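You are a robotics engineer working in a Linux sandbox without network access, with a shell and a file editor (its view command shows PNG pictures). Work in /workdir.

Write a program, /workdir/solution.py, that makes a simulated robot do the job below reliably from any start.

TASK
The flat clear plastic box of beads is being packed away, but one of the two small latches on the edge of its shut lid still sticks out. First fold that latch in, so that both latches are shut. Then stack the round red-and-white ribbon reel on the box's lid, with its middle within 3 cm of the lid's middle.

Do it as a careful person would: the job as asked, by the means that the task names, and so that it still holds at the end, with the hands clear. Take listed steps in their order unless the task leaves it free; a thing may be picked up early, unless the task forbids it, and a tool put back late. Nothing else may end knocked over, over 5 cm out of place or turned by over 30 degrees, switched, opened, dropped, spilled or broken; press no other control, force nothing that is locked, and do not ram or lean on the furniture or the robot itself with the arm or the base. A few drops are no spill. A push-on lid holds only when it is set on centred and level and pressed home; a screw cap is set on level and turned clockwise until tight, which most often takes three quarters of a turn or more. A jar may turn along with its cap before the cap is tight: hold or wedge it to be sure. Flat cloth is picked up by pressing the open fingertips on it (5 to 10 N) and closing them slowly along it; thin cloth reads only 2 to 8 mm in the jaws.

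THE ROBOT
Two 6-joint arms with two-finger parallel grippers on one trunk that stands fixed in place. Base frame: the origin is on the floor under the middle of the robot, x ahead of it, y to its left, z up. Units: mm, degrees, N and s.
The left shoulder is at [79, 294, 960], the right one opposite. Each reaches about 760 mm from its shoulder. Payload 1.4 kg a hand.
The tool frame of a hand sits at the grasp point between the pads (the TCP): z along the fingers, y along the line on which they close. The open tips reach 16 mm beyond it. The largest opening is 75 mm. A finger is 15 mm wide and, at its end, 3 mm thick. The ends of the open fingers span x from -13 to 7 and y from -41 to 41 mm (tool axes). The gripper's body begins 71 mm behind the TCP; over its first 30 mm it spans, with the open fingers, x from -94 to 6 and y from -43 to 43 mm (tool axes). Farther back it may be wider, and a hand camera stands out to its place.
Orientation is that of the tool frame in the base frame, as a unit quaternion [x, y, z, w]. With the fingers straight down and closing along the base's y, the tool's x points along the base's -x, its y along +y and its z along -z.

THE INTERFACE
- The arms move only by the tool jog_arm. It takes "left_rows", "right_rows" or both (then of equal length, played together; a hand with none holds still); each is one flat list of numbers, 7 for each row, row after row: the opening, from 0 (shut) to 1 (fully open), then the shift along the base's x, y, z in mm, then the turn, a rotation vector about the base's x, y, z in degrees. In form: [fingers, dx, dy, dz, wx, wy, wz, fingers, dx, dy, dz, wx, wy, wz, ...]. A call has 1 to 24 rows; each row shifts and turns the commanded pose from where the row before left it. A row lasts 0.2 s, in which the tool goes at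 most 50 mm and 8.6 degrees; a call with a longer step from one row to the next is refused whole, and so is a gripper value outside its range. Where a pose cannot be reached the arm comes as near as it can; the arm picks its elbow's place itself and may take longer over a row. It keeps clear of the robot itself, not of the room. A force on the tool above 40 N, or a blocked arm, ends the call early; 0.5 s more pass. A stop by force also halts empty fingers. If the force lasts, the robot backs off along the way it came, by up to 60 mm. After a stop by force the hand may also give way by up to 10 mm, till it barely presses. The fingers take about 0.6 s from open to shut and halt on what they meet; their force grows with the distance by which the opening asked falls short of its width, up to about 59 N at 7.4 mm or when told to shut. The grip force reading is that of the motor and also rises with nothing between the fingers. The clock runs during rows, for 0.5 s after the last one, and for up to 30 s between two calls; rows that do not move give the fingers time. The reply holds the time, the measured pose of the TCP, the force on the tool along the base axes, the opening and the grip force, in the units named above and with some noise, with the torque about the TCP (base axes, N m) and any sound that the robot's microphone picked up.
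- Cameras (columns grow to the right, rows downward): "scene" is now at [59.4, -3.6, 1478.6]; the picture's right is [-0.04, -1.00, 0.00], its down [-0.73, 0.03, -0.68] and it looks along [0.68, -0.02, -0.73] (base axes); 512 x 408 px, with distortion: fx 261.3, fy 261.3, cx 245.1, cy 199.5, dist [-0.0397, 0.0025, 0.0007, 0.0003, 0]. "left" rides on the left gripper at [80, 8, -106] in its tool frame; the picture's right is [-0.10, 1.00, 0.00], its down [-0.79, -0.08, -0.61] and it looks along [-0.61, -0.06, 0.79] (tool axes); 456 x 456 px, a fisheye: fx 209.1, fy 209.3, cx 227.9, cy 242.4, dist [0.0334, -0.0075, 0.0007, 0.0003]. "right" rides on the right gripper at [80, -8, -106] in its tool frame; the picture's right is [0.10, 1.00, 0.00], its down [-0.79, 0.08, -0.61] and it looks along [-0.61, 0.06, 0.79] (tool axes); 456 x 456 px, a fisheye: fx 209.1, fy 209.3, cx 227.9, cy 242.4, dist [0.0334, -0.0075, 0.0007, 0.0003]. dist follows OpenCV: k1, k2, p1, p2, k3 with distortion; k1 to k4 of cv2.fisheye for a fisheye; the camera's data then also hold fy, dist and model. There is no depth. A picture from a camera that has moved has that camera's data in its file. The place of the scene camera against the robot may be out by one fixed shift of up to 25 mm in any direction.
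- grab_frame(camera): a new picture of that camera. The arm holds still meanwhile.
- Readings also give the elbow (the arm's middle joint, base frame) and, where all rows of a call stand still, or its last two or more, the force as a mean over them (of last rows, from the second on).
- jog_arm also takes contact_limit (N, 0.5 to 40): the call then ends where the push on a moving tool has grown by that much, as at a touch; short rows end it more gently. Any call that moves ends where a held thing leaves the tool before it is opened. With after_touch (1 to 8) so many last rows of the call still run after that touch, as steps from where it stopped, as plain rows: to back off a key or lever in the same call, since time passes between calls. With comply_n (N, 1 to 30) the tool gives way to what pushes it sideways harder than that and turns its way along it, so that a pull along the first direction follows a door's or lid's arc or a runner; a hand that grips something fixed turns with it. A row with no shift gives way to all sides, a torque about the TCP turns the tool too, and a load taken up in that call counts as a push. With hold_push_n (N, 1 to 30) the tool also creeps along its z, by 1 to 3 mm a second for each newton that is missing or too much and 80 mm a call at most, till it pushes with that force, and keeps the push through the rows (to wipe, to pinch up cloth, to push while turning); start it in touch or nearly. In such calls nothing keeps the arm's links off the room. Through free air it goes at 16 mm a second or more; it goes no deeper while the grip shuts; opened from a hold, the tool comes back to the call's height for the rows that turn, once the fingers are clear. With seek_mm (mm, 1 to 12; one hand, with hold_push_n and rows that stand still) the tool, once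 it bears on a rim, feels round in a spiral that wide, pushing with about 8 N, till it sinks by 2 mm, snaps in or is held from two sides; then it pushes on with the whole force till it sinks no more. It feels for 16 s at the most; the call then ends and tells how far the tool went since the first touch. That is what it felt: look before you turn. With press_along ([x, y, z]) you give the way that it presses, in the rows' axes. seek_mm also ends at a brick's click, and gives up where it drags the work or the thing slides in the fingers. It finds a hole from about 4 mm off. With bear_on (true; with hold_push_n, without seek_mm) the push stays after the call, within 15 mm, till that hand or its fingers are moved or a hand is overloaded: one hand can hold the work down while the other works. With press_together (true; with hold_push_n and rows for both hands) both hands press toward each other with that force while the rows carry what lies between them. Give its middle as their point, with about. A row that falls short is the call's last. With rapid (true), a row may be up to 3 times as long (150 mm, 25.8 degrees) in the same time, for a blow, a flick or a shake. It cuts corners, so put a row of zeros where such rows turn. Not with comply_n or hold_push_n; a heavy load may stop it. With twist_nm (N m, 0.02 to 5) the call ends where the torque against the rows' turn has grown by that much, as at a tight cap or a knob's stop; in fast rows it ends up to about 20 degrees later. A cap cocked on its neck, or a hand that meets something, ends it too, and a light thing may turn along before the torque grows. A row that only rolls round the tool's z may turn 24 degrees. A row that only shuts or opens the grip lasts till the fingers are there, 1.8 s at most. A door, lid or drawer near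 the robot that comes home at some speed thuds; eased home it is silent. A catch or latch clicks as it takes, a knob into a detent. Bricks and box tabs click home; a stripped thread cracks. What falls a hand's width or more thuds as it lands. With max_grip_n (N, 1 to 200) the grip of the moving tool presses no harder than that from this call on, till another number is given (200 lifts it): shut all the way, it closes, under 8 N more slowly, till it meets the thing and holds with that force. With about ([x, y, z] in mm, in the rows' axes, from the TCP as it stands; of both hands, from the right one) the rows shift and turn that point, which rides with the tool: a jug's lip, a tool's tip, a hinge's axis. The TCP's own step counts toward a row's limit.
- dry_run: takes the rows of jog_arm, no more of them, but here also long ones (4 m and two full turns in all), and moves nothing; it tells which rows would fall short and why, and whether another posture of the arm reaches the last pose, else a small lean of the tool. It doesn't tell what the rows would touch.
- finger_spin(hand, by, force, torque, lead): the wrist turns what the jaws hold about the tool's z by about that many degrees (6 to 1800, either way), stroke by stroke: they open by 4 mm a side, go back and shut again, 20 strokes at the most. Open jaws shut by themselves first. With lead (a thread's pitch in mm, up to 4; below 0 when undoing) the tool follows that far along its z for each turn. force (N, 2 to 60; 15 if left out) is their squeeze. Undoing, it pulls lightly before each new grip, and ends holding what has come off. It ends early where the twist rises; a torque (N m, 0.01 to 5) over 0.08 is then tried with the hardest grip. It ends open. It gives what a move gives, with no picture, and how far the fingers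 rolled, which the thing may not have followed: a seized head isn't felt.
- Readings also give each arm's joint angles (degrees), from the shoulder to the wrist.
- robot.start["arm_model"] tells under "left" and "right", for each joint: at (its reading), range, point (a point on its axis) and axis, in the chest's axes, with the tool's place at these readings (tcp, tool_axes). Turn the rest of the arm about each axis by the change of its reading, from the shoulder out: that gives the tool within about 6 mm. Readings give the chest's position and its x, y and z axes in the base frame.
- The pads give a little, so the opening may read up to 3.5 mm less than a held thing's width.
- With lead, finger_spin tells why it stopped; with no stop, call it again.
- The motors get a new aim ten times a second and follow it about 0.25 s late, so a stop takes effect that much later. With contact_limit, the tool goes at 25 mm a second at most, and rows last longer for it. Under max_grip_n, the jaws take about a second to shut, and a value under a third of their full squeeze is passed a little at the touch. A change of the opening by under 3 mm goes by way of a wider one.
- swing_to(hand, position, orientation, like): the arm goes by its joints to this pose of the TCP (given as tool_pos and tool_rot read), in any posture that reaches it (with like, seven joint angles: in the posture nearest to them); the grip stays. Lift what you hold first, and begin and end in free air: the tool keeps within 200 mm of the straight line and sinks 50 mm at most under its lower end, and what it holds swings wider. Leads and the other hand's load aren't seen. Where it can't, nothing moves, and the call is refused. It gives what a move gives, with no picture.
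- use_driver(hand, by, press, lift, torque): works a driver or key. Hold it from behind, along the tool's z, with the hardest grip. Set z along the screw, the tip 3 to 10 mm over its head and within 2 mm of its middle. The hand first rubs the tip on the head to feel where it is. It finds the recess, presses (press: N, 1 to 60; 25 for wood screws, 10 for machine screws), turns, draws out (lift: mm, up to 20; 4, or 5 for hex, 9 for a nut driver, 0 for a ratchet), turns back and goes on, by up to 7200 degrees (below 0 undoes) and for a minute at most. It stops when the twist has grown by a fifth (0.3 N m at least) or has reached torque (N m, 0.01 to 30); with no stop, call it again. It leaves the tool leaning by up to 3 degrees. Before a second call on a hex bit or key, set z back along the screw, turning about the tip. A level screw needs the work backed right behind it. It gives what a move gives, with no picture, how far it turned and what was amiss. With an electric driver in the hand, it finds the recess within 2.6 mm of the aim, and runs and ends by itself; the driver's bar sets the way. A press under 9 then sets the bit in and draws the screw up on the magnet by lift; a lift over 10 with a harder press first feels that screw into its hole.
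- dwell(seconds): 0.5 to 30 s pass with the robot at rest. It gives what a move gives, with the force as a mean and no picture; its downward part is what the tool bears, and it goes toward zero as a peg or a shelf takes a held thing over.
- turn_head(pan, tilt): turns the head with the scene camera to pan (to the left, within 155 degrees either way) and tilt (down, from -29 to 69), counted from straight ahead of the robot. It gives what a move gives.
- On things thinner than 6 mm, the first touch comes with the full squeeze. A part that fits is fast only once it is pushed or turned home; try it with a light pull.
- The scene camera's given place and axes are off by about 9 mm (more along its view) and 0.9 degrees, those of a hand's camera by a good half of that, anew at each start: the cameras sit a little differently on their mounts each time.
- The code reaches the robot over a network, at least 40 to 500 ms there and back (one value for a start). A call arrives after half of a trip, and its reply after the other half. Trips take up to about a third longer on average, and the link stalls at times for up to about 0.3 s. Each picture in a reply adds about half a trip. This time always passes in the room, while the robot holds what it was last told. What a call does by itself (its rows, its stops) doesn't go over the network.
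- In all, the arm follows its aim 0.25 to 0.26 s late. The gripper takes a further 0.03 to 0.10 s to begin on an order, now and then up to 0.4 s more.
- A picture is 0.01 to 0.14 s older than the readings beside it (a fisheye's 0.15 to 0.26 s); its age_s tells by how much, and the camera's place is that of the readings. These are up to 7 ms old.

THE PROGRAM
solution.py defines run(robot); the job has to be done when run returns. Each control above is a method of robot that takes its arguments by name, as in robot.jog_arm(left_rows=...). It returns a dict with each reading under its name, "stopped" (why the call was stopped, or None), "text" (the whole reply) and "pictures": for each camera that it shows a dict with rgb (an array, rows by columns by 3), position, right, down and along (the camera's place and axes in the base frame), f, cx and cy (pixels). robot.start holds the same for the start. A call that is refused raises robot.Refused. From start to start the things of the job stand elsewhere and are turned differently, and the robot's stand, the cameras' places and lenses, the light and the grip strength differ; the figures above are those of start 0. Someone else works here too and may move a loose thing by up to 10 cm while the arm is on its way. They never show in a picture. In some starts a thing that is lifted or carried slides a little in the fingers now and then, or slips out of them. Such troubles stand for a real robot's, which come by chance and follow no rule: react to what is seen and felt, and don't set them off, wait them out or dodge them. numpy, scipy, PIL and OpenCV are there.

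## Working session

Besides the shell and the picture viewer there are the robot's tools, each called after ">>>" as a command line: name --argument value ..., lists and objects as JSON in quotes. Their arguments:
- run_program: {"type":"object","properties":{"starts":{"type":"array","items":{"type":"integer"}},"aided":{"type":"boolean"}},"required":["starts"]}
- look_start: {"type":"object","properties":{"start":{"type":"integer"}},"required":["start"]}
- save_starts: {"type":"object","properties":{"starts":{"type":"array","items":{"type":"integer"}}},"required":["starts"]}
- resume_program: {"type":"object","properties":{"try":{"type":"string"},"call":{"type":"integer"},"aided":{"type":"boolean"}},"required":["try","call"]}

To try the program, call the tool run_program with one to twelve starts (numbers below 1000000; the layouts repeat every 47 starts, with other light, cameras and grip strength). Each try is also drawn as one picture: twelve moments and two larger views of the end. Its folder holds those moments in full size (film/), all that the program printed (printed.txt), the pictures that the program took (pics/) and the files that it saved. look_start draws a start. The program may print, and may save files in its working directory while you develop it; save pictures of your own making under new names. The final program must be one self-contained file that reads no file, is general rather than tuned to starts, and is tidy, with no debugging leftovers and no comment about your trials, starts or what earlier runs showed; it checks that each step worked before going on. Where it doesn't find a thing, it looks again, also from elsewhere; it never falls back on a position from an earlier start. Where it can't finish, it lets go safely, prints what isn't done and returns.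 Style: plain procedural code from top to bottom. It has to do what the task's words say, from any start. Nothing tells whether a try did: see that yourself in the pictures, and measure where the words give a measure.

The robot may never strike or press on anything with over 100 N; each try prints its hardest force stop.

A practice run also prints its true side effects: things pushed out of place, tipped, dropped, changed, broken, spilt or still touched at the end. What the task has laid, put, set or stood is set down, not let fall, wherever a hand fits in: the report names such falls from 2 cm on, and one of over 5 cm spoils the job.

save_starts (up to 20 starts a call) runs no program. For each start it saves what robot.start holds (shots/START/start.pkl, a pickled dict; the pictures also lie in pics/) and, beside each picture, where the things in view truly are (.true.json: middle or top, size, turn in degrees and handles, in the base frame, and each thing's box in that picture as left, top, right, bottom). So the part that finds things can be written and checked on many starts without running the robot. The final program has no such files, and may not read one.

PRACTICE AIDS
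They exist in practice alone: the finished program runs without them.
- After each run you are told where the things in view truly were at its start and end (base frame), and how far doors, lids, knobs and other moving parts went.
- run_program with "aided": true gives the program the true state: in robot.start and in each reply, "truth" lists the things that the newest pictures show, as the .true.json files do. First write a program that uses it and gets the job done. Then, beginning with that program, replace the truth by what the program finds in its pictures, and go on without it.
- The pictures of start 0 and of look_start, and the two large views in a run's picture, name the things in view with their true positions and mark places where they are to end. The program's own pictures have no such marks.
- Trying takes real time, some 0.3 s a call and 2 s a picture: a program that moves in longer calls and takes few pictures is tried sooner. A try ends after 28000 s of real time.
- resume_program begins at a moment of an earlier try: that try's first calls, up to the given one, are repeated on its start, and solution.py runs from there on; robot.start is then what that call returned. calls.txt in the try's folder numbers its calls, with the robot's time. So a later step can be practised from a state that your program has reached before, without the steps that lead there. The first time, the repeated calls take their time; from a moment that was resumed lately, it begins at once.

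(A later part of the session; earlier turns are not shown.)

```bash
cd /workdir; python3 - <<'E'
import pickle,glob,numpy as np
np.set_printoptions(precision=2,suppress=True,linewidth=150)
for f in sorted(glob.glob('runs/*/log.pkl')):
    L=pickle.load(open(f,'rb'))
    for h in('left','right'):
        c=np.array([l[1] for l in L if l[0]==h]);m=np.array([l[2] for l in L if l[0]==h])
        lag=(c-m)[1:];dq=np.diff(m,axis=0);slow=np.arange(1,30)%2==1
        print(f,h)
        for j in range(6):
            print(j,*['%s %.2f±%.2f(%d)'%(n,lag[k,j].mean(),lag[k,j].std(),k.sum()) for n,k in(('+fast',(dq[:,j]>.2)&~slow),('+slow',(dq[:,j]>.2)&slow),('-fast',(dq[:,j]<-.2)&~slow),('-slow',(dq[:,j]<-.2)&slow)) if k.any()])
E
```

```text
runs/013_start23/log.pkl left
0 +fast 0.22±0.09(3) +slow 0.14±0.12(6) -fast -0.42±0.14(4) -slow -0.28±0.13(5)
1 +fast 1.61±0.17(7) +slow 1.30±0.18(6) -fast -0.54±0.70(6) -slow -0.43±0.43(9)
2 +fast -0.22±1.01(7) +slow -0.30±0.82(9) -fast -0.59±0.62(7) -slow -0.81±0.30(6)
3 +fast 0.75±0.47(7) +slow 0.57±0.43(8) -fast -0.17±0.48(7) -slow 0.13±0.45(7)
4 +fast 0.20±0.24(7) +slow 0.38±0.14(6) -fast -0.13±0.19(4) -slow -0.20±0.17(8)
5 +fast 0.28±0.18(7) +slow 0.11±0.13(5) -fast -0.28±0.16(5) -slow -0.30±0.12(8)
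runs/013_start23/log.pkl right
0 +fast 0.13±0.05(3) +slow 0.20±0.07(9) -fast -0.21±0.16(7) -slow -0.17±0.20(4)
1 +fast 0.96±0.17(8) +slow 0.90±0.08(3) -fast -0.61±0.19(3) -slow -0.54±0.19(8)
2 +fast 0.42±0.13(4) +slow 0.78±0.19(7) -fast 0.08±0.31(10) -slow -0.08±0.27(5)
3 +fast -0.06±0.30(8) +slow 0.18±0.36(4) -fast -0.28±0.21(3) -slow -0.51±0.20(7)
4 +fast 0.20±0.12(8) +slow 0.31±0.19(3) -fast -0.23±0.09(2) -slow -0.31±0.16(10)
5 +fast 0.28±0.00(1) +slow 0.31±0.13(10) -fast -0.37±0.15(9) -slow -0.44±0.04(4)
runs/013_start8/log.pkl left
0 +fast 0.22±0.14(7) +slow 0.30±0.07(6) -fast -0.23±0.10(4) -slow -0.15±0.09(5)
1 +fast 1.59±0.57(8) +slow 1.45±0.25(6) -fast -0.52±0.46(6) -slow -0.40±0.44(9)
2 +fast -0.39±1.25(7) +slow -0.38±0.84(9) -fast -1.23±0.59(7) -slow -1.13±0.75(6)
3 +fast 1.18±0.43(7) +slow 0.77±0.55(8) -fast -0.12±0.62(7) -slow 0.19±0.50(7)
4 +fast 0.32±0.16(6) +slow 0.35±0.18(6) -fast -0.24±0.19(5) -slow -0.44±0.17(8)
5 +fast 0.23±0.12(7) +slow 0.16±0.16(5) -fast -0.29±0.03(4) -slow -0.20±0.10(8)
runs/013_start8/log.pkl right
0 +fast 0.17±0.10(3) +slow 0.12±0.08(9) -fast -0.33±0.12(7) -slow -0.25±0.09(4)
1 +fast 0.99±0.14(7) +slow 0.86±0.13(3) -fast -0.59±0.03(2) -slow -0.77±0.27(7)
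2 +fast 0.18±0.35(4) +slow 0.43±0.43(8) -fast -0.40±0.18(10) -slow -0.23±0.19(6)
3 +fast 0.36±0.23(8) +slow 0.12±0.14(5) -fast -0.02±0.32(6) -slow -0.49±0.27(8)
4 +fast 0.44±0.17(8) +slow 0.48±0.01(2) -fast -0.38±0.08(2) -slow -0.21±0.17(9)
5 +fast 0.17±0.00(1) +slow 0.09±0.14(10) -fast -0.36±0.07(9) -slow -0.35±0.07(4)
```

```bash
cd /workdir; mkdir -p src; cat > src/p1_head.py <<'E'
"""Fold in the bead box's open latch, then stack the ribbon reel on the middle of its lid.

Lengths are in mm and angles in degrees. A pose is a position and a 3 x 3 matrix whose columns are
its axes in the base frame.
"""
import cv2
import numpy as np
from scipy import ndimage
from scipy.optimize import least_squares
from scipy.spatial.transform import Rotation

UP = np.array([0.0, 0.0, 1.0])
TABLE_Z = 750.0

# The hand, in its tool frame.
TIP_CORNERS = np.array([[x, y, 16.0] for x in (-4, 7) for y in (-2.5, 2.5)])
FINGER_EDGES = np.array([[0, 0.36, -1], [0, -0.36, -1], [-0.96, 0.3, -1], [-0.96, -0.3, -1]])
BODY_CORNERS = np.array([[x, y, -71.0] for x in (-94, 6) for y in (-43, 43)])
LENS = np.array([80.0, 0.0, -106.0])
CAMERA_BODY, CAMERA_RADIUS = np.array([86.0, 0.0, -116.0]), 19.0

# The arm.
DEAD_BAND = np.array([0.2, 0.75, 0.3, 0.3, 0.25, 0.22])
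E
cat > src/p2_motion.py <<'E'


# ---------------------------------------------------------------- geometry

def unit(v):
    return v / np.linalg.norm(v, axis=-1, keepdims=True)


def flat(v):
    return v * [1.0, 1.0, 0.0]


def turn(vector):
    return Rotation.from_rotvec(vector, degrees=True).as_matrix()


def heading(v):
    return np.degrees(np.arctan2(v[..., 1], v[..., 0]))


def wrap(angle):
    return (angle + 180) % 360 - 180


# ---------------------------------------------------------------- arms

def make_arm(robot, side):
    """The arm's measures, taken from its model, and the state that its moves keep up to date."""
    model = robot.start["arm_model"][side]
    foot, shoulder, _, elbow, wrist, swivel, _ = np.array(model["point"], float)
    tool_axes, tcp = np.array(model["tool_axes"], float), np.array(model["tcp"], float)
    neck = (swivel - wrist) @ tool_axes[2]
    arm = {
        "robot": robot, "side": side, "reading": robot.start,
        "base": np.array(robot.start["chest position"]) + [foot[0], foot[1], shoulder[2]],
        "hip": np.linalg.norm(flat(shoulder - foot)),
        "upper": np.linalg.norm(elbow - shoulder), "fore": np.linalg.norm(wrist - elbow), "neck": neck,
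        "hand": tool_axes @ (tcp - wrist) * [1, 0, 1] - [0, 0, neck],
        "grip": 1.0, "lead": np.zeros(6), "trim": np.zeros(3), "lens_shift": np.zeros(3), "clicks": 0,
    }
    arm["aim"] = tool_pose(arm)
    return arm


def tool_pose(arm):
    reading, side = arm["reading"], arm["side"]
    return np.array(reading[side + "_tool_pos"], float), Rotation.from_quat(reading[side + "_tool_rot"]).as_matrix()


def joints(arm, position, axes):
    """Joint angles (swing, shoulder, elbow, wrist, lean, roll) of tool poses, and the reach to spare."""
    swivel = position - axes @ arm["hand"] - arm["base"]
    out = unit(flat(swivel))
    x, z = axes[..., 0], axes[..., 2]
    pitch = np.arctan2((z * out).sum(-1), -z[..., 2])
    lean = np.arcsin((z * np.cross(UP, out)).sum(-1))
    unrolled = -np.cos(pitch)[..., None] * out - np.sin(pitch)[..., None] * UP
    roll = np.arctan2((np.cross(unrolled, x) * z).sum(-1), (unrolled * x).sum(-1))
    ahead = (swivel * out).sum(-1) - arm["hip"] - arm["neck"] * np.sin(pitch)
    above = swivel[..., 2] + arm["neck"] * np.cos(pitch)
    upper, fore = arm["upper"], arm["fore"]
    spare = upper + fore - np.hypot(ahead, above)
    span = np.clip(np.hypot(ahead, above), 50, upper + fore - 5)
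    shoulder = np.arctan2(above, ahead) + np.arccos((span ** 2 + upper ** 2 - fore ** 2) / (2 * span * upper))
    elbow = -np.arccos((span ** 2 - upper ** 2 - fore ** 2) / (2 * upper * fore))
    angles = [np.radians(heading(out)), shoulder, elbow, pitch - shoulder - elbow, lean, roll]
    return np.degrees(np.stack(angles, -1)), spare


def hand_axes(swing, pitch, lean, roll):
    angles = np.stack(np.broadcast_arrays(swing, 180 - pitch, -lean), -1)
    return Rotation.from_euler("ZYX", angles, degrees=True).as_matrix() @ turn(np.multiply.outer(roll, UP))


def pose_of(arm, angles):
    swing, shoulder, elbow, wrist, lean, roll = angles
    pitch = shoulder + elbow + wrist
    slopes = np.radians([0, shoulder, shoulder + elbow, pitch - 90])
    links = np.array([arm["hip"], arm["upper"], arm["fore"], arm["neck"]])
    axes = hand_axes(swing, pitch, lean, roll)
    swivel = turn(swing * UP) @ [links @ np.cos(slopes), 0, links @ np.sin(slopes)]
    return arm["base"] + swivel + axes @ arm["hand"], axes


def strain(arm, position, axes):
    """A cost that grows toward the limits of the arm and is infinite beyond them."""
    angles, spare = joints(arm, position, axes)
    fits = (spare > 9) & (spare < 300) & (abs(angles[..., 3] - 76) < 82) & (abs(angles[..., 5]) < 112)
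    return np.where(fits, 0.4 * np.maximum(36 - spare, 0) + 0.03 * abs(angles[..., 5]), np.inf)


def postures(arm, target, coarse=1):
    """Many orientations of the hand near a target, and how far each is tilted from upright."""
    grid = np.mgrid[-20:61:5 * coarse, -50:51:5 * coarse, -105:106:7.5 * coarse].reshape(3, -1)
    axes = hand_axes(heading(target - arm["base"]), *grid)
    return axes, np.degrees(np.arccos(-axes[:, 2, 2].clip(-1, 1)))


def jog(arm, poses, **options):
    """Command these poses, one to a row. Returns False if the robot cut the move short."""
    rows = []
    for position, axes in poses:
        spin = Rotation.from_matrix(axes @ arm["aim"][1].T).as_rotvec(degrees=True)
        shift = position - arm["aim"][0]
        parts = int(max(np.linalg.norm(shift) / 48, np.linalg.norm(spin) / 8.4)) + 1
        rows += [[arm["grip"], *(shift / parts), *(spin / parts)]] * parts
        arm["aim"] = position, axes
    for first in range(0, len(rows), 24):
        numbers = np.ravel(rows[first:first + 24]).tolist()
        reply = arm["reading"] = arm["robot"].jog_arm(**{arm["side"] + "_rows": numbers}, **options)
        arm["clicks"] += "click" in str(reply.get("heard"))
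        if reply["stopped"] or "out of reach" in reply["text"]:
            arm["aim"] = tool_pose(arm)
            return False
    return True


def move(arm, places, axes=None, step=30.0):
    """Take the tool through one or more places, leading each joint by its dead band."""
    position, present = tool_pose(arm)
    axes = present if axes is None else axes
    angles = joints(arm, position, present)[0]
    poses = []
    for place in np.atleast_2d(places):
        change = joints(arm, place, axes)[0] - angles
        arm["lead"] = np.where(abs(change) > 0.06, DEAD_BAND * np.sign(change), arm["lead"])
        count = int(max(np.linalg.norm(place - position) / step, abs(change).max() / 7)) + 1
        for share in np.arange(1, count + 1) / count:
            on_way, turned = pose_of(arm, angles + share * change)
            on_way[2] = position[2] + share * (place[2] - position[2])
            led, turned = pose_of(arm, joints(arm, on_way, turned)[0] + arm["lead"])
            poses.append((led + arm["trim"], turned))
        position, angles = place, angles + change
    return jog(arm, poses)


def move_exactly(arm, place, axes, step=30.0, within=1.5):
    """A move through free air that is trimmed until the tool reads where it should be."""
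    for _ in range(4):
        if not move(arm, place, axes, step):
            return False
        miss = place - tool_pose(arm)[0]
        if np.linalg.norm(miss) < within:
            return True
        arm["trim"] = np.clip(arm["trim"] + 0.6 * miss.clip(-5, 5), -12, 12)
    return np.linalg.norm(miss) < within + 3


def travel(arm, place, axes):
    """Go to a pose by way of a height at which the hand clears the things on the table."""
    position = tool_pose(arm)[0]
    if position[2] < TABLE_Z + 90:
        move(arm, flat(position) + (TABLE_Z + 100) * UP)
    move(arm, [flat(place) + max(place[2], TABLE_Z + 100) * UP, place], axes)


def set_grip(arm, opening, **options):
    arm["grip"] = opening
    jog(arm, [arm["aim"]] * 3, **options)
    return arm["reading"][arm["side"] + "_opening"]


def park(arm):
    """Bring the hand to its side of the robot, out of the head camera's view of the table."""
    place = flat(arm["base"]) + [240, 110 * np.sign(arm["base"][1]), TABLE_Z + 210]
    if np.linalg.norm(tool_pose(arm)[0] - place) > 30:
        travel(arm, place, hand_axes(heading(place - arm["base"]), 10, 0, 0))
E
cat > src/p4_plan.py <<'E'


# ---------------------------------------------------------------- plans

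def plan_view(arms, target, distance):
    """The arm and pose from which a hand camera looks most squarely down on a target, past the fingers."""
    plans = []
    for arm in arms:
        axes, tilt = postures(arm, target, 2)
        places = target - axes @ (LENS + distance * unit(np.array([-0.07, 0, 1])))
        cost = tilt + strain(arm, places, axes)
        best = cost.argmin()
        plans.append((cost[best], arm, places[best], axes[best]))
    return min(plans, key=lambda plan: plan[0])


def leading_tip(axes, outward):
    """The part of the shut fingertips, from the TCP, that meets a wall facing outward first."""
    corners = np.einsum("...ij,kj->...ki", axes, TIP_CORNERS)
    weights = np.exp(-(corners - corners.mean(-2, keepdims=True)) @ outward)[..., None]
    return (weights * corners).sum(-2) / weights.sum(-2)


def overhang(axes, outward):
    """By how many degrees the shut fingers lean over a wall that faces outward."""
    edges = np.einsum("...ij,kj->...ki", axes, FINGER_EDGES)
    return np.degrees(np.arctan2(-edges @ outward, edges[..., 2])).max(-1)


def headroom(axes):
    """How far the hand's body and its camera are above the fingertips."""
    body = np.minimum((axes[..., 2, :] @ BODY_CORNERS.T).min(-1), axes[..., 2, :] @ CAMERA_BODY - CAMERA_RADIUS)
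    return body - (axes[..., 2, :] @ TIP_CORNERS.T).mean(-1)


def plan_fold(arms, hinge, outward, coarse=1):
    """The cost, arm and orientation with which upright fingertips can wipe down the wall at a latch."""
    plans = []
    for arm in arms:
        axes, tilt = postures(arm, hinge, coarse)
        lean = overhang(axes, outward)
        usable = (lean < 8) & (headroom(axes) > 24)
        axes, tilt, lean = axes[usable], tilt[usable], lean[usable]
        places = hinge - leading_tip(axes, outward)
        cost = tilt + 2 * np.maximum(lean + 4, 0) + np.maximum(-lean - 15, 0)
        cost += np.maximum(strain(arm, places - 12 * UP, axes), strain(arm, places + 10 * outward + 20 * UP, axes))
        best = cost.argmin()
        plans.append((cost[best], arm, axes[best]))
    return min(plans, key=lambda plan: plan[0])
E
cat > dev/wrap.py <<'E'


# ======== development wrapper
import pickle as _pk, time as _time, traceback as _tb, sys as _sys
_run = run
_D = {'truth': {}, 'n': 0}
def _log(*a):
    with open('dev.log', 'a') as f: print(*a, file=f)
class _Proxy:
    def __init__(s, r):
        s.r = r; s.start = r.start; s.Refused = r.Refused; s.last = r.start; s.k = 0; s.note(r.start)
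    def note(s, r):
        for t in r.get('truth') or []: _D['truth'][t['name']] = t
        if 'left_tool_pos' in r: s.last = r
    def __getattr__(s, name):
        fn = getattr(s.r, name)
        def call(**kw):
            r = fn(**kw); s.note(r); s.k += 1; T = _D['truth']
            who = '>'.join(f.name for f in _tb.extract_stack()[:-1] if f.filename == __file__ and f.name not in ('run', 'jog', 'move', 'take_picture'))
            if name == 'grab_frame':
                d = dict(r); d['state'] = {k: v for k, v in s.last.items() if k not in ('pictures', 'truth')}
                d['alltruth'] = {k: v for k, v in T.items() if 'bead box' in k or 'reel' in k}; d['who'] = who; d.pop('truth', None)
                d['shift'] = {a['side']: a['lens_shift'].copy() for a in _D.get('arms', [])}
                _pk.dump(d, open('g%03d_%s.pkl' % (s.k, kw['camera']), 'wb'))
                _log(s.k, 'GRAB', kw['camera'], who)
            elif name == 'jog_arm':
                h = 'left' if 'left_rows' in kw else 'right'
                extra = [k[:40] + ':' + str(v)[:90] for k, v in r.items() if k not in ('stopped', 'text', 'time', 'truth', 'pictures') and not k.startswith(('left_', 'right_', 'chest', 'head', 'left joints', 'right joints'))]
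                g = lambda n, k: T.get(n, {}).get(k)
                _log(s.k, r['time'], h[0], who, r[h + '_tool_pos'], 'F', r[h + '_ft_force'], 'o', r[h + '_opening'], r[h + '_grasp_force'], *extra,
                     *(['|', g('left bead box latch', 'now'), g('bead box', 'centre'), g('bead box', 'yaw'), g('ribbon reel', 'centre'), g('ribbon reel', 'tilt')] if T else []))
            return r
        return call
_make_arm = make_arm
def make_arm(robot, side):
    a = _make_arm(robot, side); _D.setdefault('arms', []).append(a); return a
def run(robot):
    np.set_printoptions(precision=1, suppress=True, linewidth=200)
    _run(_Proxy(robot))
E
cat > dev/collect.py <<'E'

def run(robot):
    arms=[make_arm(robot,s) for s in('left','right')]
    T=_D['truth']
    for a in arms: park(a)
    robot.turn_head(pan=0,tilt=52);robot.grab_frame(camera='scene')
    b=np.array(T['bead box']['centre']);b[2]=773;B=turn(T['bead box']['yaw']*UP);n=B[:,1]
    c,a,p,R=plan_view(arms,b,240)
    travel(a,p,R);_log('miss',p-tool_pose(a)[0]);robot.grab_frame(camera=a['side'])
    b=np.array(T['bead box']['centre']);b[2]=773;B=turn(T['bead box']['yaw']*UP);n=B[:,1]
    h=b+B@[-51,65,-1]
    c,a2,R=plan_fold(arms,h,n)
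    if np.isfinite(c):
        if a2 is not a: park(a)
        a=a2;tip=leading_tip(R,n)
        p=h+12*n+55*UP-tip;travel(a,p,R);_log('miss',p-tool_pose(a)[0]);robot.grab_frame(camera=a['side'])
        set_grip(a,0)
        p=h+12*n+25*UP-tip;move_exactly(a,p,R);_log('miss',p-tool_pose(a)[0],a['trim']);robot.grab_frame(camera=a['side'])
    park(a);set_grip(a,1)
    r=np.array(T['ribbon reel']['centre'])
    a=min(arms,key=lambda a:np.linalg.norm(flat(r-a['base'])));d=np.linalg.norm(flat(r-a['base']));o=unit(flat(r-a['base']))
    R=hand_axes(heading(o),np.interp(d,[470,660],[10,45]),0,0);tip=R@[7,0,16]
    p=r-30*o+70*UP-tip;travel(a,p,R);_log('miss',p-tool_pose(a)[0]);robot.grab_frame(camera=a['side'])
    if d<680:
        p=r-35*o+35*UP-tip;move_exactly(a,p,R);_log('miss',p-tool_pose(a)[0],a['trim']);robot.grab_frame(camera=a['side'])
E
cat src/p1_head.py src/p2_motion.py src/p4_plan.py dev/collect.py dev/wrap.py > solution.py
python3 - <<'E'
import pickle,types,numpy as np
from solution import *
r=types.SimpleNamespace(start=pickle.load(open('shots/3/start.pkl','rb')))
for s in('left','right'):
    a=make_arm(r,s);print({k:v for k,v in a.items() if k in('base','hip','upper','fore','neck','hand')})
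    q=np.array([20,40,-70,50,25,70.]);p,R=pose_of(a,q);print(joints(a,p,R),joints(a,*tool_pose(a)),r.start[s+'_joint angles'])
E
```

```text
{'base': array([ 59.9, 300.1, 959.9]), 'hip': np.float64(19.972981750354645), 'upper': np.float64(263.97823773940155), 'fore': np.float64(252.18891728226282), 'neck': np.float64(73.96772000000001), 'hand': array([ 43.62717,   0.     , 166.3747 ])}
(array([ 20.,  40., -70.,  50.,  25.,  70.]), np.float64(93.29370589507016)) (array([-34.68439608,  67.66545372, -75.69753912,   8.29216878,
        -0.37743097, -34.45606991]), np.float64(108.52033652006827)) [34.7, 22.4, 0.0, 89.4, 67.9, 89.6, 34.5]
{'base': array([  59.9, -299.9,  959.9]), 'hip': np.float64(20.02598312193436), 'upper': np.float64(263.9998863636119), 'fore': np.float64(252.1669486669496), 'neck': np.float64(74.02965000000002), 'hand': array([ 43.92647,  -0.     , 166.25634])}
(array([ 20.,  40., -70.,  50.,  25.,  70.]), np.float64(93.29324719723832)) (array([  8.62112329,  85.58913192, -98.25144694,  13.05373818,
         0.28835468,   8.62210826]), np.float64(178.26805196360903)) [8.7, 4.5, 0.0, 112.0, 63.2, 89.8, 8.7]
```

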